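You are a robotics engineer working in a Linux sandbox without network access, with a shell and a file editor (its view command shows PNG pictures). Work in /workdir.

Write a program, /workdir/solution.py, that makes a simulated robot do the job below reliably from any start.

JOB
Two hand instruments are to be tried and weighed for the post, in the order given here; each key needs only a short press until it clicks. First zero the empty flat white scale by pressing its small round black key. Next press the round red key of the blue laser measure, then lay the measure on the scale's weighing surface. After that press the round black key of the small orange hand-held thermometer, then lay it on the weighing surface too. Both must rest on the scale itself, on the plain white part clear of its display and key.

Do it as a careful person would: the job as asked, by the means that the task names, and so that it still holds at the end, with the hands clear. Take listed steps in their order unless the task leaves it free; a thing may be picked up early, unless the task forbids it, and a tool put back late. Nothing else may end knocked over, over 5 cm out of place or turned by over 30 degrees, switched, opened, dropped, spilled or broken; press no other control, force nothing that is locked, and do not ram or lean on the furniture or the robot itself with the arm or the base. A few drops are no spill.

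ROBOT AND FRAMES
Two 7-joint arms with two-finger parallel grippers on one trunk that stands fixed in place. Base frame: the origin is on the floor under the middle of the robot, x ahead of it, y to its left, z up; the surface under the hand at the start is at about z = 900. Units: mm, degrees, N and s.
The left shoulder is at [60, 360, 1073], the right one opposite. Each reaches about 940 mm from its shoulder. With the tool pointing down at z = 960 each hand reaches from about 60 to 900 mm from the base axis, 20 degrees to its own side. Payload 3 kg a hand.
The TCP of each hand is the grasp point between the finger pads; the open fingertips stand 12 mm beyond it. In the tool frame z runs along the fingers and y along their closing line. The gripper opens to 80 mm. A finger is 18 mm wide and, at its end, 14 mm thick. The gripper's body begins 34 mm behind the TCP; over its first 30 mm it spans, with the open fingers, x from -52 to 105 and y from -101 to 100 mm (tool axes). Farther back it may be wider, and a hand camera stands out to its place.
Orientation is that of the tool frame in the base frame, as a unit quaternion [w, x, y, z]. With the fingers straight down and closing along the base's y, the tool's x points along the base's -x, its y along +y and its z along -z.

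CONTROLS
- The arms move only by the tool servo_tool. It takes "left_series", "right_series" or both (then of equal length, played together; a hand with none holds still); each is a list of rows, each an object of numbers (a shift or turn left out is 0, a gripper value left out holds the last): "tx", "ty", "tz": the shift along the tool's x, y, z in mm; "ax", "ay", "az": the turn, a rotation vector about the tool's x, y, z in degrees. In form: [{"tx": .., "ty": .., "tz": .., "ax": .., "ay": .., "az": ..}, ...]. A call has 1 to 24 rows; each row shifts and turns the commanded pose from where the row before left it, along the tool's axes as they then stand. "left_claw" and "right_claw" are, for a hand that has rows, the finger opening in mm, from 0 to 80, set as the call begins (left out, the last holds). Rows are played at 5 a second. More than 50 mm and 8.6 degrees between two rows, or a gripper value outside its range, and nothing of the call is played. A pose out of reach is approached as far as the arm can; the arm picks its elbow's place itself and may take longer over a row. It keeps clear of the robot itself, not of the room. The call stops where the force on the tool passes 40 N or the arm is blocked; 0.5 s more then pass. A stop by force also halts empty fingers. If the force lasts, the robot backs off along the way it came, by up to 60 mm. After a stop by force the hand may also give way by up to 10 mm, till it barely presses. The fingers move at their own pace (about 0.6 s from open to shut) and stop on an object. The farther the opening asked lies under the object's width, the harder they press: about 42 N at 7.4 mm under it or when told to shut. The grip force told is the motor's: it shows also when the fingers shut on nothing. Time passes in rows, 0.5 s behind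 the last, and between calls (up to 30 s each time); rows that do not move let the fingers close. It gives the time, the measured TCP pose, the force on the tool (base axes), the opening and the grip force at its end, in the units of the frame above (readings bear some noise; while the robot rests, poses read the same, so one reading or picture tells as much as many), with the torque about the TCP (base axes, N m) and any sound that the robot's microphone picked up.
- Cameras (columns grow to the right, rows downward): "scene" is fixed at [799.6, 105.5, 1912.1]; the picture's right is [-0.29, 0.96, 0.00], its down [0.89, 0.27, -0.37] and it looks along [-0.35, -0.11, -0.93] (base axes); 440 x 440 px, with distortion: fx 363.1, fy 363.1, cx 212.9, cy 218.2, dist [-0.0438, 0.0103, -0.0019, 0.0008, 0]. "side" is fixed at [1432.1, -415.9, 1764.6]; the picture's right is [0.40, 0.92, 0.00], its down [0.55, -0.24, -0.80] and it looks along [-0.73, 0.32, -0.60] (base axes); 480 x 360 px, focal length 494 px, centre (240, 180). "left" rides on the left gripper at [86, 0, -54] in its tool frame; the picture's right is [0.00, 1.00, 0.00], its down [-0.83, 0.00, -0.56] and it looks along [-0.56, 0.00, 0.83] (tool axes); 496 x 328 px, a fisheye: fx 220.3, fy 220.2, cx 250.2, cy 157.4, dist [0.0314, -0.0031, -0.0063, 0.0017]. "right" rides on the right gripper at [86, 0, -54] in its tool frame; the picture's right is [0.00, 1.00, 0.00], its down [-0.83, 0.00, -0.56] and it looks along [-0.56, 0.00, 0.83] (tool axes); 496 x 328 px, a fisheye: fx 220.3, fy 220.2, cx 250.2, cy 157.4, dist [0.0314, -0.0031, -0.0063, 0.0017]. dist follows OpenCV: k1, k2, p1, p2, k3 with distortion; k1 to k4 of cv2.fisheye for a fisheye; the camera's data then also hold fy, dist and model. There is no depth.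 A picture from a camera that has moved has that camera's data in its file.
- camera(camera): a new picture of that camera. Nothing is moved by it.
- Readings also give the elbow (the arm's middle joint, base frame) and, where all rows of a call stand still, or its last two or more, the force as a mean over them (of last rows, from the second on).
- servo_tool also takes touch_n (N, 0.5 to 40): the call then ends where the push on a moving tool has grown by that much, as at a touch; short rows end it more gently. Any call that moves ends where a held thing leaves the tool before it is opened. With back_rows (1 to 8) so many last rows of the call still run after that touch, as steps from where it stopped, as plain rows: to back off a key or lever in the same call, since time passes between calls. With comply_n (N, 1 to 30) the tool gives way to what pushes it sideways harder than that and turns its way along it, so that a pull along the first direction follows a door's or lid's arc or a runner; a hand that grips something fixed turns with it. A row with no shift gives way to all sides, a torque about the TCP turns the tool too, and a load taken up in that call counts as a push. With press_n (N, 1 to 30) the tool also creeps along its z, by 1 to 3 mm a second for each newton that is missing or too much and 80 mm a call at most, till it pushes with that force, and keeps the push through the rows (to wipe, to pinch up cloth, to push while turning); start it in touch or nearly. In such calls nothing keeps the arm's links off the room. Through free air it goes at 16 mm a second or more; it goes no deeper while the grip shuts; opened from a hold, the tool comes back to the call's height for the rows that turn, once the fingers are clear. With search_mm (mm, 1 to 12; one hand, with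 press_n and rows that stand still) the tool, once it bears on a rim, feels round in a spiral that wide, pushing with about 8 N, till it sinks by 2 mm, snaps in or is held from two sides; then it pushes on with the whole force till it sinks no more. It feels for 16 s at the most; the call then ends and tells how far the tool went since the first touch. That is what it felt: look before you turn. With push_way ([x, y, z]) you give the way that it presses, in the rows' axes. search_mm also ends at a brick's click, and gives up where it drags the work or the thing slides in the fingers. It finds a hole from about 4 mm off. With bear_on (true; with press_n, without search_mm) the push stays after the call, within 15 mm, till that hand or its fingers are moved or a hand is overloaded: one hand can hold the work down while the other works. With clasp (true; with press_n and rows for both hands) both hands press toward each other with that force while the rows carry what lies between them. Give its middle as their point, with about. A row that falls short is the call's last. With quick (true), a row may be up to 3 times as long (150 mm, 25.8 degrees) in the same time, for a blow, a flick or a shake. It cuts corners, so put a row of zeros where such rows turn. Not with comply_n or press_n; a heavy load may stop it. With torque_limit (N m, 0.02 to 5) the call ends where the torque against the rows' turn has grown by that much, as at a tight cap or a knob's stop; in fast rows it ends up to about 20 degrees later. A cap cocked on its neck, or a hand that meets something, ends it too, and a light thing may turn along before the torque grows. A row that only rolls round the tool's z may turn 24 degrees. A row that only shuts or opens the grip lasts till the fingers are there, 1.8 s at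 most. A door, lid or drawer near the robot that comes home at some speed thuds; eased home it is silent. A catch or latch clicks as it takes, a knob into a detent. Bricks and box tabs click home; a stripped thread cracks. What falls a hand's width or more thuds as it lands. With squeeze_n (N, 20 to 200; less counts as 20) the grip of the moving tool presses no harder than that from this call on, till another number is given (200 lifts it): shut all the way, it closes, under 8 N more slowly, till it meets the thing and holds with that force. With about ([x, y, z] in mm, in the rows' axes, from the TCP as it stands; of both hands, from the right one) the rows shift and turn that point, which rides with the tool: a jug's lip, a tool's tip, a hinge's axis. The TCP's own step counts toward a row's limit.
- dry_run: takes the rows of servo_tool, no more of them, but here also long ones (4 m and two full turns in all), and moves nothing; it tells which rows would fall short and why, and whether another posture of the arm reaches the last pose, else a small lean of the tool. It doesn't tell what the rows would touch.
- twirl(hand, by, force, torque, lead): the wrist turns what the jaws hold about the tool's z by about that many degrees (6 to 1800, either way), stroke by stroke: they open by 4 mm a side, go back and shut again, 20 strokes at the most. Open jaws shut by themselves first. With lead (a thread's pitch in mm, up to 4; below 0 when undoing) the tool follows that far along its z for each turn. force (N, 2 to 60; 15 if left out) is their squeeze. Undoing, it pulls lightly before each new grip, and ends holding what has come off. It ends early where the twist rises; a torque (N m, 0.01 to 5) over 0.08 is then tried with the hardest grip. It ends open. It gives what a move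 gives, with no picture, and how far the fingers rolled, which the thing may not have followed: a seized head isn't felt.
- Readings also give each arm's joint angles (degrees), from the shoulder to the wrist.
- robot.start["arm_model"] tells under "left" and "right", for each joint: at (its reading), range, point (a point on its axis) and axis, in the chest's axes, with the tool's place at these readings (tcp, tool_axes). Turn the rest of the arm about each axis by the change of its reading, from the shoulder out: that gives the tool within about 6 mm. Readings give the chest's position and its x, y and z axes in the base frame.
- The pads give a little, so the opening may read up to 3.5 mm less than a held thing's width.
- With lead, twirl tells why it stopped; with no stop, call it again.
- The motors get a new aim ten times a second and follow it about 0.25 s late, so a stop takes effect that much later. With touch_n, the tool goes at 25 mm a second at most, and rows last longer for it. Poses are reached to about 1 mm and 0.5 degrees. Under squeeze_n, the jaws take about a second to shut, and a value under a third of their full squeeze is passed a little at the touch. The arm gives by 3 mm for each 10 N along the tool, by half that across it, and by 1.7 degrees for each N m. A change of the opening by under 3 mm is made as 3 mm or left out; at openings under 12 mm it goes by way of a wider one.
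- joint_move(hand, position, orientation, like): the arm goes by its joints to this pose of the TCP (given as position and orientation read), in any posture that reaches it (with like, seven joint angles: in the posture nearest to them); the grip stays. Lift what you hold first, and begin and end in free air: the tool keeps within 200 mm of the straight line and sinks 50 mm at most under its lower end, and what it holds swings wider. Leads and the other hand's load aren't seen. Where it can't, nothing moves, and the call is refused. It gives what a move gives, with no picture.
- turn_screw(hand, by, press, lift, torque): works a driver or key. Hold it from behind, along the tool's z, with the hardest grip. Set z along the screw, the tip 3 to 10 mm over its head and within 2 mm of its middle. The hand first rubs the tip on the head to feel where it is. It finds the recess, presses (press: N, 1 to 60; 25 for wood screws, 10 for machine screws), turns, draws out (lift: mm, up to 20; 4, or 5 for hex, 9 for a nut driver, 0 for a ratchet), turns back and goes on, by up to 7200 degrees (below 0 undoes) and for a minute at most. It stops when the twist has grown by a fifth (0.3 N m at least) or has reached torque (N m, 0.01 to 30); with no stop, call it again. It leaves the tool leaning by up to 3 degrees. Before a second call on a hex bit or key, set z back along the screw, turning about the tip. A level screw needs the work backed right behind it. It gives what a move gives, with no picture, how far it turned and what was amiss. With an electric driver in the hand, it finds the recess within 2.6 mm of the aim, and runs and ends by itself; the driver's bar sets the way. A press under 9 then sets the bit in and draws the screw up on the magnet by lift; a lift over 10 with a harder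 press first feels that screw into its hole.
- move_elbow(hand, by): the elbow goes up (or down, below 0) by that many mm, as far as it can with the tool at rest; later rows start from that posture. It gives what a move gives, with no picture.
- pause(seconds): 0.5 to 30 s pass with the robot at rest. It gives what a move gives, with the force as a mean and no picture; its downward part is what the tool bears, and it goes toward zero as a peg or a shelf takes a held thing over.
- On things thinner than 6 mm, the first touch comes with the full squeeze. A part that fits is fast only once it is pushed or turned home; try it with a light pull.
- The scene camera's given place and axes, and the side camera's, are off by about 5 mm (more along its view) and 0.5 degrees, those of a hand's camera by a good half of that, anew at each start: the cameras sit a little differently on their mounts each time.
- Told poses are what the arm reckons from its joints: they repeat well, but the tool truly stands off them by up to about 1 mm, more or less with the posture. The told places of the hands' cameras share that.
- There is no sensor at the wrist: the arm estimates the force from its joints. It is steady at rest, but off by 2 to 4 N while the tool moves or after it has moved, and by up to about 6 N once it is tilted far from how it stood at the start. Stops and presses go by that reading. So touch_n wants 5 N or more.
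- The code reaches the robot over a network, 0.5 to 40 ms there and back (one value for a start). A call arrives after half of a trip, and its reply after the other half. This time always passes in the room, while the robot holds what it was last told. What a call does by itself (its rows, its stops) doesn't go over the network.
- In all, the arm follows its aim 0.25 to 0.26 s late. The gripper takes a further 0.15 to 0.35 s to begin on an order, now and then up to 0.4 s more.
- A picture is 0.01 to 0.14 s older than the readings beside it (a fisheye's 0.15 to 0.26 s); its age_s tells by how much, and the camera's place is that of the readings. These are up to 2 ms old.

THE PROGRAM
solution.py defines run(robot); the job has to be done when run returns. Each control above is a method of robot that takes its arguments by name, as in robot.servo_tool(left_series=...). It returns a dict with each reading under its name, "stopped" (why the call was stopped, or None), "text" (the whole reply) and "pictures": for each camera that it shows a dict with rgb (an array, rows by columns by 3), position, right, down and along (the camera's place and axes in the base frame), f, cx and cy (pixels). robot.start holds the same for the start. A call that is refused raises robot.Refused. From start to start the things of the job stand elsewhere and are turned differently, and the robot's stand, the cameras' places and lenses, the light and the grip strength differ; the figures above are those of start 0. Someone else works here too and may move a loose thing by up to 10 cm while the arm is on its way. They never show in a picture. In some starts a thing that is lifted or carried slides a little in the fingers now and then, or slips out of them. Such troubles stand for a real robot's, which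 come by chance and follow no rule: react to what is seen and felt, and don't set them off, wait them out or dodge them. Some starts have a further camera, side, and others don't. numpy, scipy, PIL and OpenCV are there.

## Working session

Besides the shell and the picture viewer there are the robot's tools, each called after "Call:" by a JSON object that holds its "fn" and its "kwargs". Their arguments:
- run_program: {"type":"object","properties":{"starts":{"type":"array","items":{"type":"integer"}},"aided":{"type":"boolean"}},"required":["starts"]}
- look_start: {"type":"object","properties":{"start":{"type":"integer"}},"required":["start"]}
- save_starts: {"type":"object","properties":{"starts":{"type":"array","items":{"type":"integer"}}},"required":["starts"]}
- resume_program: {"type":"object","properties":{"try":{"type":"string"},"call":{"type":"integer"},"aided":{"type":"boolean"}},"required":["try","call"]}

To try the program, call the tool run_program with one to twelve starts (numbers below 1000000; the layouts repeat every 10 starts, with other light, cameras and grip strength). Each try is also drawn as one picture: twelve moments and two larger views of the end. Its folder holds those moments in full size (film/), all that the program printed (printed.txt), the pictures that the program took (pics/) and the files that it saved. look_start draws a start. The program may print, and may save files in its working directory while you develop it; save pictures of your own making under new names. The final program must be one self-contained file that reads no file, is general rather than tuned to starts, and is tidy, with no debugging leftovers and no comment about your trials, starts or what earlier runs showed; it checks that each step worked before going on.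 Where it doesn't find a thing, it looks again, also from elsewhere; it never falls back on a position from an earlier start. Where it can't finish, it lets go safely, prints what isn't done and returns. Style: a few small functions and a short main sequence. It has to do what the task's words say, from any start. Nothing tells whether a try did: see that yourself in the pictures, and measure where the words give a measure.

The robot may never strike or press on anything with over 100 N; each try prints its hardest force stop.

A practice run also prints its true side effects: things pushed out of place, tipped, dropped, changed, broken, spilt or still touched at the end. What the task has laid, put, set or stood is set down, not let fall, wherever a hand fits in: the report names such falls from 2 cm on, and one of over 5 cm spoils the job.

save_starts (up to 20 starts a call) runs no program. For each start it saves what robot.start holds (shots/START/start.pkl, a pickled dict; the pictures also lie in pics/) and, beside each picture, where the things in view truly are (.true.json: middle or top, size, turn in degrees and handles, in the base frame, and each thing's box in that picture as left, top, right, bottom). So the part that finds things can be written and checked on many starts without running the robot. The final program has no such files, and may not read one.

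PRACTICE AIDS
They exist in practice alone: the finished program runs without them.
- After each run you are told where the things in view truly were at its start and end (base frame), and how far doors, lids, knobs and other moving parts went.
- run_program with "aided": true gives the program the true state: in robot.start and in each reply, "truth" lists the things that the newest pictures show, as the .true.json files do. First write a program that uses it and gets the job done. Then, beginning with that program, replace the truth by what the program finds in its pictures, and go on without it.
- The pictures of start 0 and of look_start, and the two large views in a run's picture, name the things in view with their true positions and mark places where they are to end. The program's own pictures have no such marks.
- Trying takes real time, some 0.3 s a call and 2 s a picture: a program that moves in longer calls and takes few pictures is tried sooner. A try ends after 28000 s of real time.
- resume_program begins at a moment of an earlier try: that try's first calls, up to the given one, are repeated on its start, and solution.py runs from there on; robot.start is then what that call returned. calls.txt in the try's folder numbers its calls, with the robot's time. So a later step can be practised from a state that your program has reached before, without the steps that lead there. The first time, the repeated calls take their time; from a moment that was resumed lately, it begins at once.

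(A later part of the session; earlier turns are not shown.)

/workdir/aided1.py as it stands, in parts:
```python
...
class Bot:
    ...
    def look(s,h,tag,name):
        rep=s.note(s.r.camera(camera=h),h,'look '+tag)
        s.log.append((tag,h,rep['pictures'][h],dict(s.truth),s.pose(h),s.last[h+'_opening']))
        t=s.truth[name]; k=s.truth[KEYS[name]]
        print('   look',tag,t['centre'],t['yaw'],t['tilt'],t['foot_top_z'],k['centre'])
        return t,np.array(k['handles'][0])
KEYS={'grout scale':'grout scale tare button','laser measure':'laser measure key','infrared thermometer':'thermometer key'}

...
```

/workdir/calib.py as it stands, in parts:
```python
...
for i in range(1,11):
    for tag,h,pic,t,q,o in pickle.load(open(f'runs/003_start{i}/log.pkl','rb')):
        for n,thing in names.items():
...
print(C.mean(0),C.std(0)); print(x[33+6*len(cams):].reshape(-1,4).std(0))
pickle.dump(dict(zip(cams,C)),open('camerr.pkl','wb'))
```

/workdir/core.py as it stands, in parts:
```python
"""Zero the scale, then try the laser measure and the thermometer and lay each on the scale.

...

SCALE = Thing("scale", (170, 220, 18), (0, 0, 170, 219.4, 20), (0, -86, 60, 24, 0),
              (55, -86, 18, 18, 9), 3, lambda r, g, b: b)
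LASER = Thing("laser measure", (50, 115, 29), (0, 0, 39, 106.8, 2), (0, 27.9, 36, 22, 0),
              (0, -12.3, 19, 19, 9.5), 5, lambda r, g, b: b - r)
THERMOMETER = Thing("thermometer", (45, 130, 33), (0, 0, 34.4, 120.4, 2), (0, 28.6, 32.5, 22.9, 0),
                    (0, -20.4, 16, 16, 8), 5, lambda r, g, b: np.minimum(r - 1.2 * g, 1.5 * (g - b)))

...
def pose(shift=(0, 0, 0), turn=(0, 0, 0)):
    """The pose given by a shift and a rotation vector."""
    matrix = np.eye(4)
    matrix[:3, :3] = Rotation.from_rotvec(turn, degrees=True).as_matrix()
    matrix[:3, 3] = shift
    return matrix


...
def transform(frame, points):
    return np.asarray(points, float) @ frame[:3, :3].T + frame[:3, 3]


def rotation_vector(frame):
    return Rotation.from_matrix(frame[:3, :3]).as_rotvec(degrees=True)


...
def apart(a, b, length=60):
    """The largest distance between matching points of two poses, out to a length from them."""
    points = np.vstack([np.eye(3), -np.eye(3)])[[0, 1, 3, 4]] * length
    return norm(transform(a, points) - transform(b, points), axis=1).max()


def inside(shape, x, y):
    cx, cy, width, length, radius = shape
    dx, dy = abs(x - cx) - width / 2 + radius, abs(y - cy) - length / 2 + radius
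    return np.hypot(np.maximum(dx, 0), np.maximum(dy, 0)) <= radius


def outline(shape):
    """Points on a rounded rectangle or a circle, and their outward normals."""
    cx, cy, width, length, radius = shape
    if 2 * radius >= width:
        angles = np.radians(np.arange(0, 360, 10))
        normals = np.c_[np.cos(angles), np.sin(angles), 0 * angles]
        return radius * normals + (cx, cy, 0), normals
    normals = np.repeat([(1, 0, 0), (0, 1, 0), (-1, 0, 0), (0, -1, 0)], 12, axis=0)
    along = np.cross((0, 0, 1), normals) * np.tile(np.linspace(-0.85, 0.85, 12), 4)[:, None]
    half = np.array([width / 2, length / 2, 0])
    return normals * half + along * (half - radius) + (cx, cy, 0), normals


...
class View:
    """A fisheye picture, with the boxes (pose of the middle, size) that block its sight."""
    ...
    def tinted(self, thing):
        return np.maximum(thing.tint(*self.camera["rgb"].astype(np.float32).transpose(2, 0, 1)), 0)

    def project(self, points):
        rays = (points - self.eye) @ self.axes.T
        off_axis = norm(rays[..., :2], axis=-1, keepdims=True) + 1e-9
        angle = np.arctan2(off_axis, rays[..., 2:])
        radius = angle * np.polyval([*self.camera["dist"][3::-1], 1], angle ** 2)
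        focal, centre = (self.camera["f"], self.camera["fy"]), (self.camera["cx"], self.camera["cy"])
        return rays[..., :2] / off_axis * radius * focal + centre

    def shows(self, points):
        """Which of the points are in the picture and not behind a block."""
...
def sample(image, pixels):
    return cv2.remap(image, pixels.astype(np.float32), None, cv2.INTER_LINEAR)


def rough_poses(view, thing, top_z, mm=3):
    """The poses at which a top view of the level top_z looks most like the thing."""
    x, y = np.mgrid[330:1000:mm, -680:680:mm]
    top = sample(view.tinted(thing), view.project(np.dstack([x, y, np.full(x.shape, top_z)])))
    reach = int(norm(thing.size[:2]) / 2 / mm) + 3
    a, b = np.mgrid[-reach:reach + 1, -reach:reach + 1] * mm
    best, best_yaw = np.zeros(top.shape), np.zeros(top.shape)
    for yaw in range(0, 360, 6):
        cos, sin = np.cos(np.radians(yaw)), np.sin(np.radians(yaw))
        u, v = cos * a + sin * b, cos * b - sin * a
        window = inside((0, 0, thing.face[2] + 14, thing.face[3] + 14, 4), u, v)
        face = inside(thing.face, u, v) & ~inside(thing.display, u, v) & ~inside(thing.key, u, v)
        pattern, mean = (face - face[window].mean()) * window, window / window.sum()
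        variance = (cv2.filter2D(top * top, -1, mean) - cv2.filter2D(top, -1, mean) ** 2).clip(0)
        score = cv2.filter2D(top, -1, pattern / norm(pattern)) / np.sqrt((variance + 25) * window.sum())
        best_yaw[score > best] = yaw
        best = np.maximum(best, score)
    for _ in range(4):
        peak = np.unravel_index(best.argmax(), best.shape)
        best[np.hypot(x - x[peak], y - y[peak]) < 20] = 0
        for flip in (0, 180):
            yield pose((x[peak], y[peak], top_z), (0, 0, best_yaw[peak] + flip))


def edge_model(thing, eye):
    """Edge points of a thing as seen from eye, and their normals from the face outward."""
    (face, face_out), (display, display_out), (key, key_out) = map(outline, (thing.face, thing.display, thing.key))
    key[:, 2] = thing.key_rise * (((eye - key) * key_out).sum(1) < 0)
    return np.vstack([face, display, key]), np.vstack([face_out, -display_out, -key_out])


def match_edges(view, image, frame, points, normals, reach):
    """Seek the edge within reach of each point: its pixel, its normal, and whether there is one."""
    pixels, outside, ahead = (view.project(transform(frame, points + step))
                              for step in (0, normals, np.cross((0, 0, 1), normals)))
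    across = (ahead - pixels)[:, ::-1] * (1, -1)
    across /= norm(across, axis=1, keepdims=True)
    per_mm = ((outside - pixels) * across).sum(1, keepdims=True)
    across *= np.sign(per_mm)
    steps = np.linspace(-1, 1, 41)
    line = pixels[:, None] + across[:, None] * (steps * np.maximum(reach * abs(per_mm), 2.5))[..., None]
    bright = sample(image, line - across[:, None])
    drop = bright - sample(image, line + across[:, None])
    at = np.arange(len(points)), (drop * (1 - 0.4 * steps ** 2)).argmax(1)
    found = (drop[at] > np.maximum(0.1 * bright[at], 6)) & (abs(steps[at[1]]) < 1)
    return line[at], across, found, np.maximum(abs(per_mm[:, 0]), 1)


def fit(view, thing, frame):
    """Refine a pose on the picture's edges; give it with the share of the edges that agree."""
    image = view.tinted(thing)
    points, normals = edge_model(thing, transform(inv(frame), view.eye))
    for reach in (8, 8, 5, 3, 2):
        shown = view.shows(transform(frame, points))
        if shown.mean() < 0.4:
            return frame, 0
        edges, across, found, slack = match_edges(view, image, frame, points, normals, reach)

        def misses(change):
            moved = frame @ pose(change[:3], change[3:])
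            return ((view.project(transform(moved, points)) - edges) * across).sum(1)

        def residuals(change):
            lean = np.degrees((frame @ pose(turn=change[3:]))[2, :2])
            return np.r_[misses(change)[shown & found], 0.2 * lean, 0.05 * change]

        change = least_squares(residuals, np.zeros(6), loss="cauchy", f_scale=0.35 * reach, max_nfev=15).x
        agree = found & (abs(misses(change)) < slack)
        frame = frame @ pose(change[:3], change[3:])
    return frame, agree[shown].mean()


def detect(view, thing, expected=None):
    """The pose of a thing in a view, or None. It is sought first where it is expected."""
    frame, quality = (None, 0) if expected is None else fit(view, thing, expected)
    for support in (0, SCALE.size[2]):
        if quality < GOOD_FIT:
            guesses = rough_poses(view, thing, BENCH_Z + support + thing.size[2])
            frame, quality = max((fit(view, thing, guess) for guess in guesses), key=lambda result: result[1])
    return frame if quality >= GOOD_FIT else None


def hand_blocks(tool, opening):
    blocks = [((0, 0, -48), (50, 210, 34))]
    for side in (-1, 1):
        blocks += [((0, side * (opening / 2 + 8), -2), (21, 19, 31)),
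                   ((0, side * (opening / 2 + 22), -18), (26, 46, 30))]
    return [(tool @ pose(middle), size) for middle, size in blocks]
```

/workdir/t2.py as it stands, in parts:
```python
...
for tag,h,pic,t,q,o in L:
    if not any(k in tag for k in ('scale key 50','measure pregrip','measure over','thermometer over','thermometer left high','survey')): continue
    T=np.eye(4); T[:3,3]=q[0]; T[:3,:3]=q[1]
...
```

View /workdir/v/mask.png

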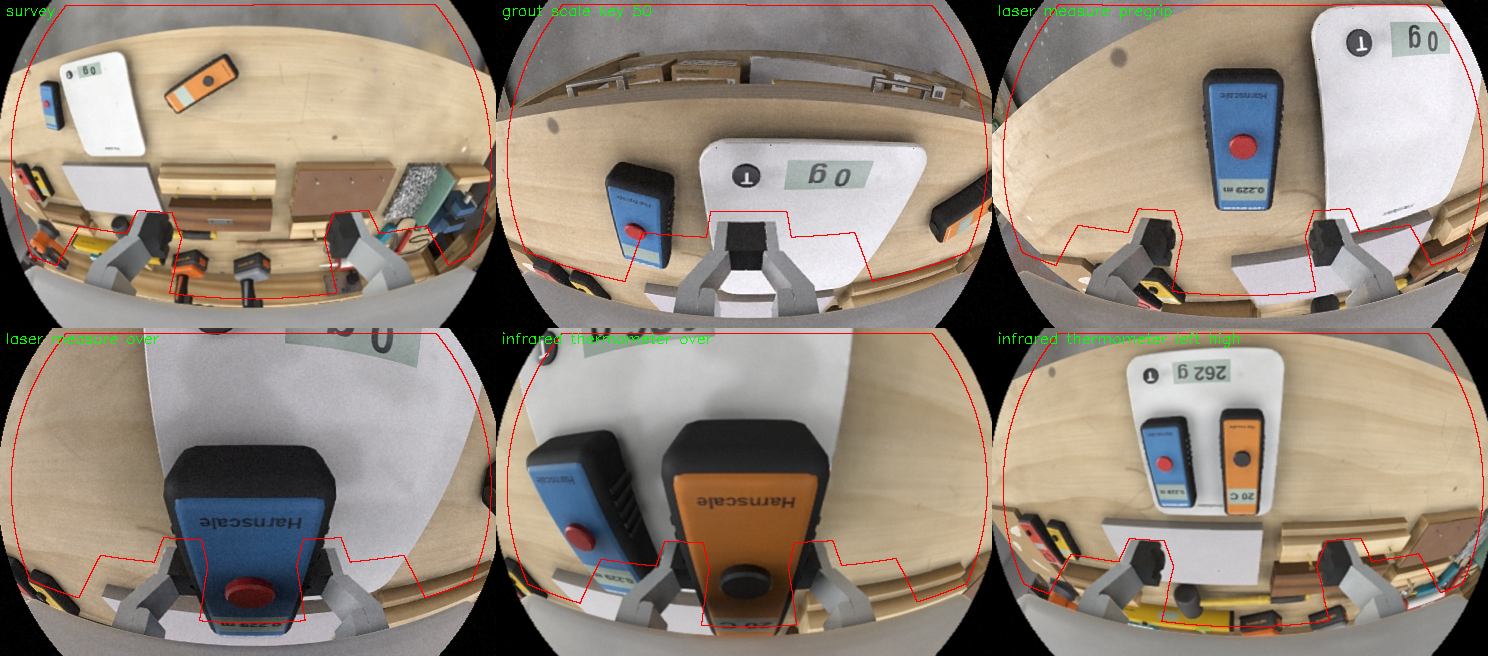

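```bash
cd /workdir && nproc && sed -i 's/((0, side \* (opening \/ 2 + 22), -18), (26, 46, 30))/((0, side * (opening \/ 2 + 18), -20), (24, 36, 28))/' core.py && cat > t3.py <<'EOF'
import os
os.environ['OMP_NUM_THREADS']='1'
import pickle, numpy as np, cv2, time, sys, collections
from core import *
from multiprocessing import Pool
cv2.setNumThreads(1)
np.set_printoptions(precision=1,suppress=True,linewidth=200)
names={'grout scale':SCALE,'laser measure':LASER,'infrared thermometer':THERMOMETER}
CE=pickle.load(open('camerr.pkl','rb'))
def truth(T): return pose((*T['centre'][:2],T['foot_top_z'][1]),(0,0,T['yaw']))
def one(i):
    out=[]; rng=np.random.default_rng(i)
    for tag,h,pic,t,q,o in pickle.load(open(f'runs/003_start{i}/log.pkl','rb')):
        T=np.eye(4); T[:3,3]=q[0]; T[:3,:3]=q[1]
        for n,thing in names.items():
            if n=='grout scale':
                if not(tag.startswith(n) or 'left high' in tag or 'over' in tag or tag=='survey'): continue
            elif not (tag.startswith(n) or tag=='survey'): continue
            bl=hand_blocks(T,o)+[(truth(t[m])@pose((0,0,-x.size[2]/2)),np.add(x.size,4)) for m,x in names.items() if x is not thing and x is not SCALE and m in t]
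            v=View(pic,float(CE[i,h][:3]@np.array([-.56,0,.83])),bl)
            G=truth(t[n]); t0=time.time()
            F,ql=fit(v,thing,G@pose(rng.normal(0,2,3),rng.normal(0,1,3))); t1=time.time()-t0
            E=inv(G)@F
            fa=0; best=0; ok=None
            if len(sys.argv)>1:
                R=[fit(v,thing,g) for g in rough_poses(v,thing,G[2,3])]
                fa=max([b for a,b in R if apart(a,G)>20]+[0]); best=max([b for a,b in R if apart(a,G)<=20]+[0])
            kind=tag.replace(n,'').replace('laser measure','L').replace('infrared thermometer','T').strip()
            out.append((thing.name,kind+(' '+h if kind=='survey' else ''),i,ql,E[:3,3],rotation_vector(E),fa,best,t1,t[n]['tilt'],v.shows(transform(G,edge_model(thing,np.zeros(3))[0])).mean()))
    return out
if __name__=='__main__':
    R=sum(Pool(4).map(one,range(1,11)),[])
    pickle.dump(R,open('t3.pkl','wb'))
    g=collections.defaultdict(list)
    for r in R: g[r[0],r[1]].append(r)
    for k,v in sorted(g.items()):
        q=np.array([r[3] for r in v]); e=np.array([np.r_[r[4],r[5]] for r in v])
        print(f'{k[0][:5]:5} {k[1]:13} n={len(v):2} q min {q.min():.2f} med {np.median(q):.2f} shown {min(r[10] for r in v):.2f}',' rms',np.sqrt((e**2).mean(0)),'max',abs(e).max(0),f'false {max(r[6] for r in v):.2f} search {min(r[7] for r in v):.2f}')
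    print('time',np.mean([r[8] for r in R]))
EOF
time python t3.py
```

```text
2
laser beside        n=12 q min 0.84 med 0.88 shown 0.61  rms [2.1 2.  1.1 1.1 0.6 0.6] max [4.5 3.7 2.4 1.9 1.4 1.6] false 0.00 search 0.00
laser down          n=10 q min 0.85 med 0.88 shown 0.65  rms [2.1 1.6 1.3 0.8 0.3 0.4] max [4.7 3.1 2.1 1.3 0.6 0.7] false 0.00 search 0.00
laser gripped       n=13 q min 0.54 med 0.89 shown 0.64  rms [2.5 1.4 1.3 1.4 0.4 0.6] max [5.2 3.3 2.1 4.1 1.1 1.4] false 0.00 search 0.00
laser key 130       n=10 q min 0.88 med 0.97 shown 1.00  rms [2.3 1.9 2.  2.8 0.9 0.4] max [4.3 3.5 3.5 3.8 2.2 0.7] false 0.00 search 0.00
laser key 50        n=12 q min 0.08 med 0.99 shown 0.64  rms [ 2.3  3.1  5.1  1.4 20.8  0.8] max [ 4.7  8.8 16.7  2.4 72.   2.7] false 0.00 search 0.00
laser left high     n=13 q min 0.86 med 0.98 shown 1.00  rms [2.6 3.9 3.7 3.2 0.5 0.4] max [4.6 6.3 7.1 4.8 1.1 1.1] false 0.00 search 0.00
laser lifted        n=13 q min 0.54 med 0.90 shown 0.62  rms [2.5 1.5 1.7 1.6 0.4 0.4] max [5.  3.3 4.2 3.7 1.  0.8] false 0.00 search 0.00
laser over          n=10 q min 0.83 med 0.87 shown 0.64  rms [2.2 1.6 1.3 0.8 0.5 0.5] max [5.1 3.2 2.9 1.2 0.9 0.8] false 0.00 search 0.00
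laser parked        n=10 q min 0.80 med 0.84 shown 1.00  rms [10.9  9.8  8.8  3.7  1.   3. ] max [16.5 17.5 13.4  4.9  2.2  5.2] false 0.00 search 0.00
laser pregrip       n=13 q min 0.88 med 0.91 shown 1.00  rms [2.2 2.  1.4 1.9 0.5 0.4] max [4.3 4.  2.5 2.9 1.  0.7] false 0.00 search 0.00
laser survey left   n=10 q min 0.00 med 0.77 shown 0.37  rms [7.2 6.8 5.3 2.  2.8 1.5] max [14.4 10.   7.9  2.9  5.5  2.8] false 0.00 search 0.00
laser survey right  n=10 q min 0.84 med 0.86 shown 1.00  rms [4.5 6.5 5.2 3.7 1.4 1.4] max [ 9.9 15.2 10.6  5.5  2.6  3.2] false 0.00 search 0.00
scale L left high   n=13 q min 0.00 med 0.96 shown 0.23  rms [2.4 3.1 2.3 1.3 0.7 0.3] max [4.5 5.1 4.4 3.9 1.2 0.5] false 0.00 search 0.00
scale L over        n=10 q min 0.00 med 0.00 shown 0.23  rms [1.8 1.7 1.5 1.  1.1 0.9] max [3.6 2.9 2.5 1.8 1.7 1.5] false 0.00 search 0.00
scale T left high   n=10 q min 0.88 med 0.96 shown 0.90  rms [1.2 3.5 3.4 1.7 0.5 0.2] max [2.7 6.  5.9 3.8 0.8 0.3] false 0.00 search 0.00
scale T over        n=10 q min 0.00 med 0.00 shown 0.12  rms [1.9 2.2 4.  2.3 1.1 1.3] max [ 4.6  5.4 11.   6.7  2.3  3.3] false 0.00 search 0.00
scale key 130       n=10 q min 0.35 med 0.93 shown 0.91  rms [3.2 2.7 5.1 0.9 3.6 0.9] max [ 5.6  5.9 15.4  2.8 11.5  2.6] false 0.00 search 0.00
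scale key 50        n=10 q min 0.88 med 0.95 shown 0.84  rms [2.3 1.7 2.5 0.6 0.7 0.4] max [4.1 2.9 4.3 1.  1.3 0.7] false 0.00 search 0.00
scale survey left   n=10 q min 0.68 med 0.98 shown 1.00  rms [2.  3.8 2.5 0.5 0.6 0.3] max [3.4 6.4 3.8 0.9 1.8 0.5] false 0.00 search 0.00
scale survey right  n=10 q min 0.54 med 0.98 shown 1.00  rms [6.4 4.3 4.9 1.7 0.7 0.3] max [ 8.9  8.4 14.3  3.9  1.9  0.5] false 0.00 search 0.00
therm beside        n=10 q min 0.62 med 0.88 shown 0.48  rms [1.  2.5 1.6 1.4 0.6 0.4] max [2.6 5.8 2.7 2.1 1.2 0.6] false 0.00 search 0.00
therm down          n=10 q min 0.82 med 0.89 shown 0.53  rms [1.3 2.4 1.3 1.1 0.9 0.6] max [2.9 5.  2.1 2.5 2.7 1.4] false 0.00 search 0.00
therm gripped       n=10 q min 0.71 med 0.91 shown 0.48  rms [1.9 2.4 1.3 1.2 1.5 1. ] max [3.2 5.2 2.5 2.7 4.3 2.7] false 0.00 search 0.00
therm key 130       n=10 q min 0.68 med 0.89 shown 1.00  rms [2.  2.8 4.4 1.4 1.  0.5] max [4.3 4.3 6.1 3.  2.  1.1] false 0.00 search 0.00
therm key 50        n=12 q min 0.80 med 0.95 shown 0.48  rms [3.1 3.8 2.8 2.  2.8 0.5] max [ 9.  10.5  5.2  6.2  8.9  1.3] false 0.00 search 0.00
therm left high     n=10 q min 0.70 med 0.91 shown 1.00  rms [1.1 6.1 4.  2.2 0.5 0.4] max [2.  8.9 6.5 3.6 1.  0.7] false 0.00 search 0.00
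therm lifted        n=10 q min 0.69 med 0.92 shown 0.48  rms [1.8 2.1 1.3 0.9 1.3 0.8] max [3.1 4.2 2.6 1.9 3.2 2. ] false 0.00 search 0.00
therm over          n=10 q min 0.65 med 0.89 shown 0.48  rms [1.1 2.6 1.7 1.4 0.5 0.5] max [2.1 5.2 2.8 2.2 1.5 1. ] false 0.00 search 0.00
therm parked        n=10 q min 0.52 med 0.68 shown 1.00  rms [ 9.1 11.4 15.5  2.   2.5  1.2] max [27.  32.3 48.2  4.5  7.4  2.5] false 0.00 search 0.00
therm pregrip       n=10 q min 0.74 med 0.92 shown 1.00  rms [1.8 2.9 2.  1.  0.4 0.3] max [3.2 5.6 3.7 2.7 0.8 0.5] false 0.00 search 0.00
therm survey left   n=10 q min 0.61 med 0.80 shown 1.00  rms [6.3 4.4 7.6 2.4 3.  0.7] max [10.1  7.5 11.7  4.9  5.5  1.2] false 0.00 search 0.00
therm survey right  n=10 q min 0.00 med 0.61 shown 0.00  rms [20.6 23.6 18.9  3.6  3.7  6.1] max [40.9 48.  33.8  6.2  9.7 18.2] false 0.00 search 0.00
time 0.04623274929013071
real	0m5.017s
user	0m9.125s
sys	0m0.342s
```

```bash
cd /workdir && python - <<'EOF'
s=open('core.py').read()
a=s.index('def fit(view'); b=s.index('def detect(')
s=s[:a]+'''def fit(view, thing, frame, freedoms):
    """Refine a pose on the picture's edges; give it with the share of the edges that agree."""
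    image = view.tinted(thing)
    points, normals = edge_model(thing, transform(inv(frame), view.eye))
    for reach in (8, 8, 5, 3, 2):
        shown = view.shows(transform(frame, points))
        if shown.mean() < 0.4:
            return frame, 0
        edges, across, found, slack = match_edges(view, image, frame, points, normals, reach)

        def moved(change):
            return frame @ pose(*(change @ freedoms).reshape(2, 3))

        def misses(change):
            return ((view.project(transform(moved(change), points)) - edges) * across).sum(1)

        change = least_squares(lambda change: np.r_[misses(change)[shown & found], 0.1 * change],
                               np.zeros(len(freedoms)), loss="cauchy", f_scale=0.35 * reach, max_nfev=15).x
        agree = found & (abs(misses(change)) < slack)
        frame = moved(change)
    return frame, agree[shown].mean()


def best_fit(view, thing, guesses):
    """The best fit from these guesses; the thing counts as flat unless a tilt fits clearly better."""
    flat, tilted = (max((fit(view, thing, start, freedoms) for start in starts), key=lambda result: result[1])
                    for starts, freedoms in ((map(levelled, guesses), np.eye(6)[[0, 1, 2, 5]]), (guesses, np.eye(6))))
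    return tilted if tilted[1] > flat[1] + 0.12 else flat


'''+s[b:]
open('core.py','w').write(s)
s=open('t3.py').read()
s=s.replace("F,ql=fit(v,thing,G@pose(rng.normal(0,2,3),rng.normal(0,1,3)))","F,ql=best_fit(v,thing,[G@pose(rng.normal(0,2,3),rng.normal(0,1,3))])")
s=s.replace("R=[fit(v,thing,g) for g","R=[best_fit(v,thing,[g]) for g").replace("Pool(4)","Pool(2)")
open('t3.py','w').write(s)
EOF
time python t3.py
```

```text
laser beside        n=12 q min 0.75 med 0.87 shown 0.61  rms [2.1 2.1 1.  0.  0.  0.5] max [4.5 3.7 2.2 0.  0.  1.5] false 0.00 search 0.00
laser down          n=10 q min 0.84 med 0.86 shown 0.65  rms [2.  1.8 1.1 0.4 0.  0.3] max [4.7 3.1 1.9 1.3 0.  0.7] false 0.00 search 0.00
laser gripped       n=13 q min 0.47 med 0.85 shown 0.64  rms [2.5 1.8 1.1 0.4 0.  0.4] max [5.4 3.4 2.  1.3 0.2 0.7] false 0.00 search 0.00
laser key 130       n=10 q min 0.87 med 0.88 shown 1.00  rms [2.3 1.7 1.9 0.  0.  0.4] max [4.3 3.  3.9 0.  0.  0.7] false 0.00 search 0.00
laser key 50        n=12 q min 0.11 med 0.98 shown 0.64  rms [ 2.7  5.8 10.5  0.   0.   3.8] max [ 7.  19.1 36.2  0.   0.  13.1] false 0.00 search 0.00
laser left high     n=13 q min 0.87 med 0.94 shown 1.00  rms [2.4 2.5 3.6 1.  0.2 0.3] max [4.7 6.3 7.  3.8 0.7 0.5] false 0.00 search 0.00
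laser lifted        n=13 q min 0.54 med 0.88 shown 0.62  rms [2.4 1.8 1.3 0.4 0.  0.4] max [4.6 3.5 2.4 1.3 0.1 0.8] false 0.00 search 0.00
laser over          n=10 q min 0.74 med 0.87 shown 0.64  rms [2.2 1.8 1.3 0.  0.  0.4] max [5.  3.3 3.2 0.  0.  0.7] false 0.00 search 0.00
laser parked        n=10 q min 0.80 med 0.85 shown 1.00  rms [3.  2.8 4.8 0.  0.  1.9] max [6.  5.7 7.2 0.  0.  2.6] false 0.00 search 0.00
laser pregrip       n=13 q min 0.88 med 0.91 shown 1.00  rms [2.3 1.8 1.4 0.  0.  0.4] max [4.3 3.5 3.6 0.  0.  0.7] false 0.00 search 0.00
laser survey left   n=10 q min 0.00 med 0.77 shown 0.37  rms [ 8.8 11.   9.9  0.   0.   2. ] max [18.6 23.8 14.5  0.   0.   3.5] false 0.00 search 0.00
laser survey right  n=10 q min 0.83 med 0.87 shown 1.00  rms [2.6 3.4 3.8 0.  0.  1. ] max [4.5 5.9 7.1 0.  0.  2.3] false 0.00 search 0.00
scale L left high   n=13 q min 0.00 med 0.96 shown 0.23  rms [2.2 2.9 2.5 1.1 0.1 0.4] max [4.6 4.6 4.9 3.9 0.5 0.6] false 0.00 search 0.00
scale L over        n=10 q min 0.00 med 0.00 shown 0.23  rms [1.8 1.7 1.5 0.  0.  0.9] max [3.6 2.9 2.5 0.  0.  1.5] false 0.00 search 0.00
scale T left high   n=10 q min 0.92 med 0.96 shown 0.90  rms [1.2 3.5 3.8 0.  0.  0.1] max [2.4 6.  6.1 0.  0.  0.2] false 0.00 search 0.00
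scale T over        n=10 q min 0.00 med 0.00 shown 0.12  rms [1.5 1.4 2.2 0.  0.  0.8] max [2.6 2.9 4.3 0.  0.  2.2] false 0.00 search 0.00
scale key 130       n=10 q min 0.87 med 0.93 shown 0.91  rms [3.6 1.9 1.6 0.  0.  0.4] max [5.5 2.8 3.  0.  0.  0.6] false 0.00 search 0.00
scale key 50        n=10 q min 0.83 med 0.92 shown 0.84  rms [2.1 1.7 2.  0.  0.  0.5] max [4.1 3.  3.4 0.  0.  0.9] false 0.00 search 0.00
scale survey left   n=10 q min 0.68 med 0.98 shown 1.00  rms [2.2 3.7 2.8 0.  0.  0.5] max [3.3 6.1 5.1 0.  0.  0.9] false 0.00 search 0.00
scale survey right  n=10 q min 0.89 med 0.97 shown 1.00  rms [3.4 3.4 2.7 0.  0.  0.6] max [6.8 7.2 5.7 0.  0.  1. ] false 0.00 search 0.00
therm beside        n=10 q min 0.53 med 0.83 shown 0.48  rms [1.  3.  1.4 0.7 0.4 0.4] max [2.5 6.6 2.  2.2 1.3 0.7] false 0.00 search 0.00
therm down          n=10 q min 0.78 med 0.87 shown 0.53  rms [1.2 2.9 1.3 0.  0.  0.2] max [2.9 5.1 2.3 0.  0.  0.4] false 0.00 search 0.00
therm gripped       n=10 q min 0.69 med 0.88 shown 0.48  rms [1.9 2.6 1.2 0.  0.  0.4] max [3.2 5.3 2.4 0.  0.  0.7] false 0.00 search 0.00
therm key 130       n=10 q min 0.70 med 0.88 shown 1.00  rms [2.  2.5 3.4 0.  0.  0.5] max [4.2 4.1 5.1 0.  0.  1.1] false 0.00 search 0.00
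therm key 50        n=12 q min 0.81 med 0.94 shown 0.48  rms [3.1 4.  3.  0.  0.  0.3] max [ 9.  10.6  5.3  0.   0.   0.6] false 0.00 search 0.00
therm left high     n=10 q min 0.72 med 0.88 shown 1.00  rms [1.1 4.5 2.6 0.  0.  0.5] max [2.  7.  4.6 0.  0.  0.9] false 0.00 search 0.00
therm lifted        n=10 q min 0.63 med 0.86 shown 0.48  rms [1.8 2.3 1.4 0.3 0.1 0.2] max [3.1 4.3 2.5 1.1 0.4 0.4] false 0.00 search 0.00
therm over          n=10 q min 0.66 med 0.88 shown 0.48  rms [1.  2.9 1.7 1.2 0.3 0.4] max [2.1 5.3 2.8 2.3 0.7 0.7] false 0.00 search 0.00
therm parked        n=10 q min 0.49 med 0.64 shown 1.00  rms [4.7 5.8 8.6 0.  0.  0.7] max [10.2 11.8 22.1  0.   0.   1.2] false 0.00 search 0.00
therm pregrip       n=10 q min 0.74 med 0.92 shown 1.00  rms [1.8 2.8 2.1 0.  0.  0.3] max [3.2 5.6 4.1 0.  0.  0.5] false 0.00 search 0.00
therm survey left   n=10 q min 0.64 med 0.79 shown 1.00  rms [5.7 3.5 5.7 0.  0.  0.5] max [10.2  6.2  9.1  0.   0.   0.8] false 0.00 search 0.00
therm survey right  n=10 q min 0.00 med 0.60 shown 0.00  rms [ 7.7 22.8 13.   0.   0.   6.6] max [22.7 52.  26.6  0.   0.  20.2] false 0.00 search 0.00
time 0.0399703329259699
real	0m8.785s
user	0m13.948s
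sys	0m0.317s
```

```bash
cd /workdir && python - <<'EOF'
s=open('core.py').read()
s=s.replace('''def outline(shape):''','''def on_face(thing, x, y):
    """Which points are on the coloured face of a thing, and not on its display or key."""
    return inside(thing.face, x, y) & ~inside(thing.display, x, y) & ~inside(thing.key, x, y)


def outline(shape):''')
s=s.replace('''        face = inside(thing.face, u, v) & ~inside(thing.display, u, v) & ~inside(thing.key, u, v)
''','''        face = on_face(thing, u, v)
''')
s=s.replace('''    return np.vstack([face, display, key]), np.vstack([face_out, -display_out, -key_out])
''','''    points, normals = np.vstack([face, display, key]), np.vstack([face_out, -display_out, -key_out])
    broad = on_face(thing, *(points - 3 * normals).T[:2])
    return points[broad], normals[broad]
''')
open('core.py','w').write(s)
EOF
cat > t4.py <<'EOF'
from t3 import *
# mean residual (mm, along the normal) per edge group
acc=collections.defaultdict(list); ims=[]
for i in range(1,11):
    for tag,h,pic,t,q,o in pickle.load(open(f'runs/003_start{i}/log.pkl','rb')):
        T=np.eye(4); T[:3,3]=q[0]; T[:3,:3]=q[1]
        for n,thing in names.items():
            if not tag.startswith(n) or 'parked' in tag: continue
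            v=View(pic,0,hand_blocks(T,o)); F,ql=best_fit(v,thing,[truth(t[n])])
            P,N=edge_model(thing,transform(inv(F),v.eye)); sh=v.shows(transform(F,P))
            e,ac,fo,sl=match_edges(v,v.tinted(thing),F,P,N,3)
            uv=v.project(transform(F,P)); per=((v.project(transform(F,P+N))-uv)*ac).sum(1)
            m=((e-uv)*ac).sum(1)/per
            kind='held' if any(k in tag for k in('gripped','lifted','beside','over','down')) else 'free'
            for p,nn,mm,f,s in zip(P,N,m,fo,sh):
                if not s: continue
                part='key' if np.hypot(p[0]-thing.key[0],p[1]-thing.key[1])<thing.key[4]+1 else 'disp' if inside(np.add(thing.display,(0,0,.2,.2,0)),p[0],p[1]) else 'face'
                d=('top' if p[2]>0 else 'base') if part=='key' else tuple(np.round(nn[:2]).astype(int).tolist())
                acc[thing.name[:5],part,str(d),kind].append(mm if f else np.nan)
            if ql<.72 and len(ims)<6:
                im=cv2.resize(pic['rgb'][:,:,::-1],None,fx=1,fy=1).copy()
                for u,mm,f,s in zip(uv,m,fo,sh):
                    if s: cv2.circle(im,tuple(u.round().astype(int).tolist()),1,(0,255,0) if f and abs(mm)<1 else (0,0,255),-1)
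                cv2.putText(im,f'{i} {tag} {ql:.2f}',(5,15),0,.5,(0,255,0)); ims.append(im)
for k,v in sorted(acc.items()): print(k,len(v),'found %.2f median %.2f mad %.2f'%(np.mean(~np.isnan(v)),np.nanmedian(v),np.nanmedian(abs(v-np.nanmedian(v)))))
while len(ims)<6: ims.append(ims[0]*0)
cv2.imwrite('v/mask.png',np.vstack([np.hstack(ims[:3]),np.hstack(ims[3:6])]))
EOF
python t4.py
```

```text
('laser', 'disp', '(0, -1)', 'free') 516 found 0.98 median -0.30 mad 0.15
('laser', 'disp', '(0, -1)', 'held') 410 found 1.00 median 0.15 mad 0.15
('laser', 'disp', '(0, 1)', 'free') 576 found 0.98 median -0.15 mad 0.15
('laser', 'disp', '(0, 1)', 'held') 690 found 0.98 median 0.15 mad 0.30
('laser', 'face', '(-1, 0)', 'free') 425 found 0.98 median 0.45 mad 0.15
('laser', 'face', '(-1, 0)', 'held') 412 found 0.98 median -0.15 mad 0.15
('laser', 'face', '(0, -1)', 'free') 516 found 0.98 median 0.00 mad 0.15
('laser', 'face', '(0, -1)', 'held') 366 found 1.00 median 0.00 mad 0.00
('laser', 'face', '(0, 1)', 'free') 505 found 0.94 median -0.30 mad 0.30
('laser', 'face', '(0, 1)', 'held') 354 found 0.95 median 0.15 mad 0.00
('laser', 'face', '(1, 0)', 'free') 426 found 0.98 median 0.45 mad 0.15
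('laser', 'face', '(1, 0)', 'held') 383 found 0.99 median -0.15 mad 0.15
('laser', 'key', 'base', 'free') 812 found 0.99 median 0.30 mad 0.30
('laser', 'key', 'base', 'held') 978 found 1.00 median 0.75 mad 0.60
('laser', 'key', 'top', 'free') 916 found 0.98 median 0.00 mad 0.30
('laser', 'key', 'top', 'held') 680 found 0.96 median 0.45 mad 0.30
('scale', 'disp', '(-1, 0)', 'free') 240 found 0.97 median 0.00 mad 0.15
('scale', 'disp', '(0, -1)', 'free') 240 found 1.00 median -0.15 mad 0.30
('scale', 'disp', '(0, 1)', 'free') 240 found 1.00 median 0.15 mad 0.15
('scale', 'disp', '(1, 0)', 'free') 240 found 1.00 median -0.30 mad 0.15
('scale', 'face', '(-1, 0)', 'free') 240 found 1.00 median -0.20 mad 0.38
('scale', 'face', '(0, -1)', 'free') 240 found 0.94 median 0.98 mad 0.68
('scale', 'face', '(0, 1)', 'free') 43 found 1.00 median 1.04 mad 0.69
('scale', 'face', '(1, 0)', 'free') 122 found 1.00 median -0.15 mad 0.16
('scale', 'key', 'base', 'free') 340 found 1.00 median 0.30 mad 0.15
('scale', 'key', 'top', 'free') 380 found 1.00 median 0.60 mad 0.30
('therm', 'disp', '(0, -1)', 'free') 456 found 0.99 median -0.45 mad 0.15
('therm', 'disp', '(0, -1)', 'held') 360 found 0.87 median 0.00 mad 0.15
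('therm', 'disp', '(0, 1)', 'free') 468 found 1.00 median 0.15 mad 0.15
('therm', 'disp', '(0, 1)', 'held') 442 found 0.95 median 0.15 mad 0.15
('therm', 'face', '(-1, 0)', 'free') 408 found 0.99 median 0.30 mad 0.30
('therm', 'face', '(-1, 0)', 'held') 351 found 0.93 median -0.45 mad 0.30
('therm', 'face', '(0, -1)', 'free') 456 found 1.00 median -0.15 mad 0.30
('therm', 'face', '(0, -1)', 'held') 240 found 1.00 median 0.00 mad 0.00
('therm', 'face', '(0, 1)', 'free') 456 found 0.93 median -0.90 mad 0.45
('therm', 'face', '(0, 1)', 'held') 360 found 1.00 median 0.00 mad 0.00
('therm', 'face', '(1, 0)', 'free') 408 found 1.00 median 0.30 mad 0.30
('therm', 'face', '(1, 0)', 'held') 355 found 0.96 median -0.45 mad 0.30
('therm', 'key', 'base', 'free') 712 found 1.00 median 0.60 mad 0.30
('therm', 'key', 'base', 'held') 741 found 0.84 median 0.75 mad 0.45
('therm', 'key', 'top', 'free') 791 found 1.00 median 0.00 mad 0.15
('therm', 'key', 'top', 'held') 449 found 0.85 median 0.00 mad 0.15
```

View /workdir/v/mask.png

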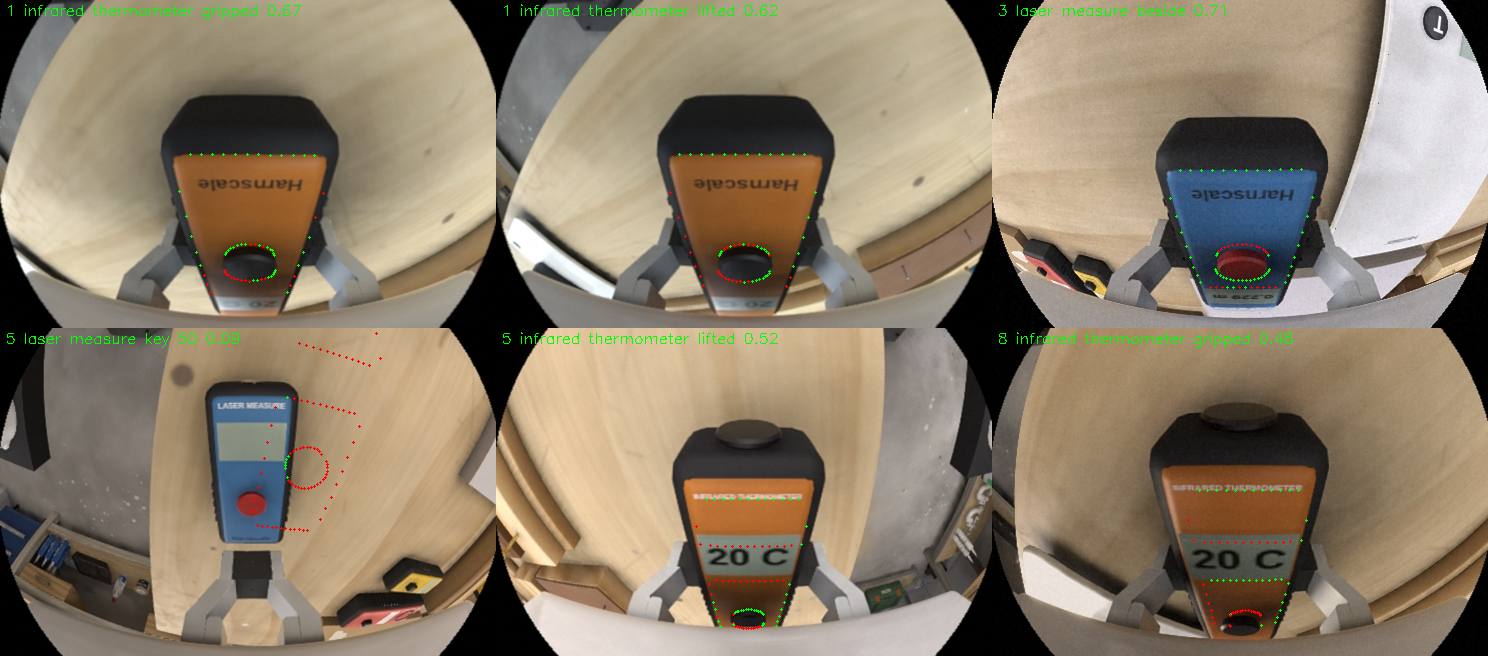

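```bash
cd /workdir && python - <<'EOF'
s=open('core.py').read()
a=s.index('def match_edges('); b=s.index('def fit(')
s=s[:a]+'''def match_edges(view, image, frame, points, normals, reach):
    """Seek the edge within reach of each point: its pixel and normal, whether found, its leeway."""
    pixels, outside, ahead = (view.project(transform(frame, points + step))
                              for step in (0, normals, np.cross((0, 0, 1), normals)))
    across = (ahead - pixels)[:, ::-1] * (1, -1)
    across /= norm(across, axis=1, keepdims=True)
    per_mm = ((outside - pixels) * across).sum(1, keepdims=True)
    across, per_mm = across * np.sign(per_mm), abs(per_mm)
    steps = np.linspace(-1, 1, 41)
    offsets = steps * np.maximum(reach * per_mm, 2.5)

    def profile(shift):
        return sample(image, pixels[:, None] + across[:, None] * (offsets + shift)[..., None])

    blur = 1 + 0.2 * per_mm
    bright = profile(-blur)
    drop = bright - np.maximum(profile(blur), profile(blur + 2.5 * per_mm))     # lettering is no edge
    at = np.arange(len(points)), (drop * (1 - 0.4 * steps ** 2)).argmax(1)
    found = (drop[at] > np.maximum(0.1 * bright[at], 4)) & (abs(steps[at[1]]) < 1)
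    return pixels + across * offsets[at][:, None], across, found, 0.8 + 0.6 * per_mm[:, 0]


'''+s[b:]
s=s.replace("(0, 0, 170, 219.4, 20)","(0, 0, 170, 220, 20)").replace("(55, -86, 18, 18, 9)","(55, -86, 17.4, 17.4, 8.7)").replace("(0, -12.3, 19, 19, 9.5)","(0, -12.3, 18.4, 18.4, 9.2)").replace("(0, -20.4, 16, 16, 8)","(0, -20.4, 15.6, 15.6, 7.8)")
open('core.py','w').write(s)
EOF
time python t3.py s
```

```text
laser beside        n=12 q min 0.86 med 0.92 shown 0.64  rms [2.1 2.2 1.1 0.  0.  0.6] max [4.5 3.6 2.1 0.  0.  1.5] false 0.74 search 0.87
laser down          n=10 q min 0.86 med 0.94 shown 0.67  rms [2.1 1.8 1.3 0.  0.  0.3] max [4.8 3.3 2.3 0.  0.  0.5] false 0.81 search 0.87
laser gripped       n=13 q min 0.63 med 0.93 shown 0.66  rms [2.5 1.8 1.3 0.  0.  0.4] max [5.2 3.3 2.2 0.  0.  0.8] false 0.81 search 0.63
laser key 130       n=10 q min 0.88 med 0.92 shown 1.00  rms [2.3 1.7 1.7 0.  0.  0.4] max [4.3 3.2 3.6 0.  0.  1. ] false 0.58 search 0.88
laser key 50        n=12 q min 0.14 med 1.00 shown 0.75  rms [2.1 4.8 8.9 0.  0.  0.4] max [ 3.8 15.5 30.4  0.   0.   0.8] false 1.00 search 0.00
laser left high     n=13 q min 0.88 med 0.93 shown 1.00  rms [2.4 2.3 2.6 0.  0.  0.2] max [4.7 4.  5.6 0.  0.  0.4] false 0.59 search 0.88
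laser lifted        n=13 q min 0.68 med 0.95 shown 0.64  rms [2.5 1.9 1.4 0.  0.  0.3] max [4.9 3.8 2.2 0.  0.  0.6] false 0.81 search 0.67
laser over          n=10 q min 0.80 med 0.93 shown 0.65  rms [2.2 1.9 1.3 0.  0.  0.5] max [5.2 3.6 2.9 0.  0.  1.1] false 0.81 search 0.87
laser parked        n=10 q min 0.92 med 1.00 shown 1.00  rms [3.8 3.1 3.3 0.  0.  0.6] max [7.2 6.  5.7 0.  0.  1.3] false 0.66 search 0.92
laser pregrip       n=13 q min 0.88 med 0.88 shown 1.00  rms [2.2 1.7 1.5 0.  0.  0.3] max [4.3 3.3 3.7 0.  0.  0.4] false 0.54 search 0.88
laser survey left   n=10 q min 0.00 med 0.90 shown 0.25  rms [7.2 9.9 8.3 0.  0.  2. ] max [15.1 26.4 12.6  0.   0.   4.9] false 0.93 search 0.00
laser survey right  n=10 q min 0.91 med 1.00 shown 1.00  rms [2.8 3.9 2.7 0.  0.  0.5] max [5.1 7.  6.5 0.  0.  0.9] false 0.58 search 0.91
scale L left high   n=13 q min 0.00 med 0.96 shown 0.23  rms [2.2 2.8 3.2 0.  0.  0.3] max [4.6 4.2 6.8 0.  0.  0.5] false 0.47 search 0.00
scale L over        n=10 q min 0.00 med 0.00 shown 0.23  rms [1.8 1.7 1.5 0.  0.  0.9] max [3.6 2.9 2.5 0.  0.  1.5] false 0.47 search 0.00
scale T left high   n=10 q min 0.93 med 0.97 shown 0.90  rms [1.2 3.4 3.7 0.  0.  0.1] max [2.3 5.8 5.4 0.  0.  0.2] false 0.62 search 0.00
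scale T over        n=10 q min 0.00 med 0.00 shown 0.11  rms [1.5 1.4 2.2 0.  0.  0.8] max [2.6 2.9 4.3 0.  0.  2.2] false 0.00 search 0.00
scale key 130       n=10 q min 0.97 med 0.98 shown 0.89  rms [3.6 1.8 1.6 0.  0.  0.3] max [5.5 2.6 3.3 0.  0.  0.5] false 0.44 search 0.00
scale key 50        n=10 q min 0.90 med 0.94 shown 0.84  rms [2.1 1.8 1.9 0.  0.  0.7] max [4.5 3.4 3.4 0.  0.  1.2] false 0.51 search 0.00
scale survey left   n=10 q min 0.69 med 0.98 shown 1.00  rms [2.2 3.6 2.8 0.  0.  0.6] max [3.4 5.9 5.1 0.  0.  1.1] false 0.51 search 0.68
scale survey right  n=10 q min 0.88 med 0.97 shown 1.00  rms [3.2 3.4 3.  0.  0.  0.7] max [6.9 6.9 5.8 0.  0.  1.3] false 0.48 search 0.92
therm beside        n=10 q min 0.84 med 0.92 shown 0.44  rms [1.1 2.9 1.3 0.  0.  0.5] max [2.8 5.8 2.2 0.  0.  0.9] false 0.68 search 0.83
therm down          n=10 q min 0.83 med 0.96 shown 0.44  rms [1.2 2.8 1.4 0.  0.  0.4] max [3.  5.1 2.5 0.  0.  0.6] false 0.66 search 0.83
therm gripped       n=10 q min 0.75 med 0.92 shown 0.49  rms [2.  2.6 1.3 0.  0.  0.3] max [3.2 5.3 2.4 0.  0.  0.6] false 0.66 search 0.75
therm key 130       n=10 q min 0.88 med 0.93 shown 1.00  rms [2.1 2.5 3.4 0.  0.  0.6] max [4.3 4.2 5.1 0.  0.  1.1] false 0.74 search 0.88
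therm key 50        n=12 q min 0.86 med 0.88 shown 0.62  rms [3.1 4.1 3.  0.  0.  0.4] max [ 9.  10.7  5.   0.   0.   0.6] false 1.00 search 0.86
therm left high     n=10 q min 0.88 med 1.00 shown 1.00  rms [1.1 4.3 2.8 0.  0.  0.3] max [2.  6.7 4.9 0.  0.  0.6] false 0.73 search 0.88
therm lifted        n=10 q min 0.73 med 0.94 shown 0.44  rms [1.8 2.3 1.4 0.  0.  0.3] max [3.2 4.3 2.7 0.  0.  0.7] false 0.71 search 0.73
therm over          n=10 q min 0.87 med 0.97 shown 0.44  rms [1.  2.7 1.6 0.8 0.1 0.5] max [2.  5.2 2.7 2.5 0.3 1. ] false 0.64 search 0.86
therm parked        n=10 q min 0.60 med 0.76 shown 1.00  rms [4.2 4.7 7.4 0.  0.  0.9] max [ 8.1  7.6 17.3  0.   0.   1.8] false 0.70 search 0.60
therm pregrip       n=10 q min 0.81 med 0.96 shown 1.00  rms [1.8 2.7 2.  0.  0.  0.4] max [3.2 5.4 3.6 0.  0.  0.6] false 0.74 search 0.83
therm survey left   n=10 q min 0.82 med 0.97 shown 1.00  rms [5.8 3.6 5.7 0.  0.  0.5] max [10.3  6.  10.   0.   0.   1. ] false 0.73 search 0.83
therm survey right  n=10 q min 0.00 med 0.74 shown 0.00  rms [ 7.5 23.9 13.4  0.   0.   6.7] max [21.1 57.  29.3  0.   0.  19.9] false 0.94 search 0.00
time 0.0405486657822237
real	3m41.765s
user	6m2.944s
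sys	0m1.603s
```

```bash
cd /workdir && cat > t5.py <<'EOF'
from t3 import *
def draw(v,thing,F,txt):
    P,N=edge_model(thing,transform(inv(F),v.eye)); sh=v.shows(transform(F,P))
    e,ac,fo,sl=match_edges(v,v.tinted(thing),F,P,N,2)
    uv=v.project(transform(F,P)); m=((e-uv)*ac).sum(1)
    im=v.camera['rgb'][:,:,::-1].copy()
    for u,mm,f,s,l in zip(uv,m,fo,sh,sl):
        if s: cv2.circle(im,tuple(u.round().astype(int).tolist()),1,(0,255,0) if f and abs(mm)<l else (0,0,255),-1)
    cv2.putText(im,txt,(5,15),0,.5,(0,255,0)); return im
def sheet(ims,f,w=3):
    while len(ims)%w: ims.append(ims[0]*0)
    cv2.imwrite(f,np.vstack([np.hstack(ims[i:i+w]) for i in range(0,len(ims),w)]))
if __name__=='__main__':
  R=pickle.load(open('t3.pkl','rb')); ims=[]
  def get(nm,kind,i):
    n=[k for k,x in names.items() if x.name==nm][0]; thing=names[n]
    for tag,h,pic,t,q,o in pickle.load(open(f'runs/003_start{i}/log.pkl','rb')):
        k=tag.replace(n,'').replace('laser measure','L').replace('infrared thermometer','T').strip()
        if k+(' '+h if k=='survey' else '')==kind and (n=='grout scale' or tag.startswith(n) or tag=='survey'):
            T=np.eye(4); T[:3,3]=q[0]; T[:3,:3]=q[1]
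            bl=hand_blocks(T,o)+[(truth(t[m])@pose((0,0,-x.size[2]/2)),np.add(x.size,4)) for m,x in names.items() if x is not thing and x is not SCALE and m in t]
            return View(pic,0,bl),thing,truth(t[n])
  for nm,kind,key in (('laser measure','over',6),('thermometer','key 130',6),('thermometer','pregrip',6),('scale','T left high',6)):
    r=max([r for r in R if r[:2]==(nm,kind)],key=lambda r:r[key]); v,thing,G=get(nm,kind,r[2])
    F,q=max([x for x in [best_fit(v,thing,[g]) for g in rough_poses(v,thing,G[2,3])] if apart(x[0],G)>20],key=lambda x:x[1])
    ims.append(draw(v,thing,F,f'false {nm} {kind} {q:.2f}'))
  for nm,kind in (('laser measure','gripped'),('laser measure','pregrip'),('thermometer','gripped'),('thermometer','key 50'),('thermometer','parked')):
    r=min([r for r in R if r[:2]==(nm,kind)],key=lambda r:r[3]); v,thing,G=get(nm,kind,r[2])
    F,q=best_fit(v,thing,[G]); ims.append(draw(v,thing,F,f'true {nm} {kind} {q:.2f}'))
  sheet(ims,'v/mask.png')
  print([(r[1],r[2]) for r in R if r[0]=='scale' and r[7]<.7 and 'over' not in r[1]])
EOF
python t5.py
```

```text
[('key 50', 1), ('T left high', 1), ('key 50', 2), ('T left high', 2), ('key 50', 3), ('L left high', 3), ('T left high', 3), ('T left high', 4), ('key 50', 5), ('T left high', 5), ('survey left', 6), ('key 130', 6), ('key 50', 6), ('L left high', 6), ('T left high', 6), ('key 50', 7), ('T left high', 7), ('key 50', 8), ('T left high', 8), ('L left high', 9), ('T left high', 9), ('key 50', 10), ('L left high', 10), ('T left high', 10)]
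```

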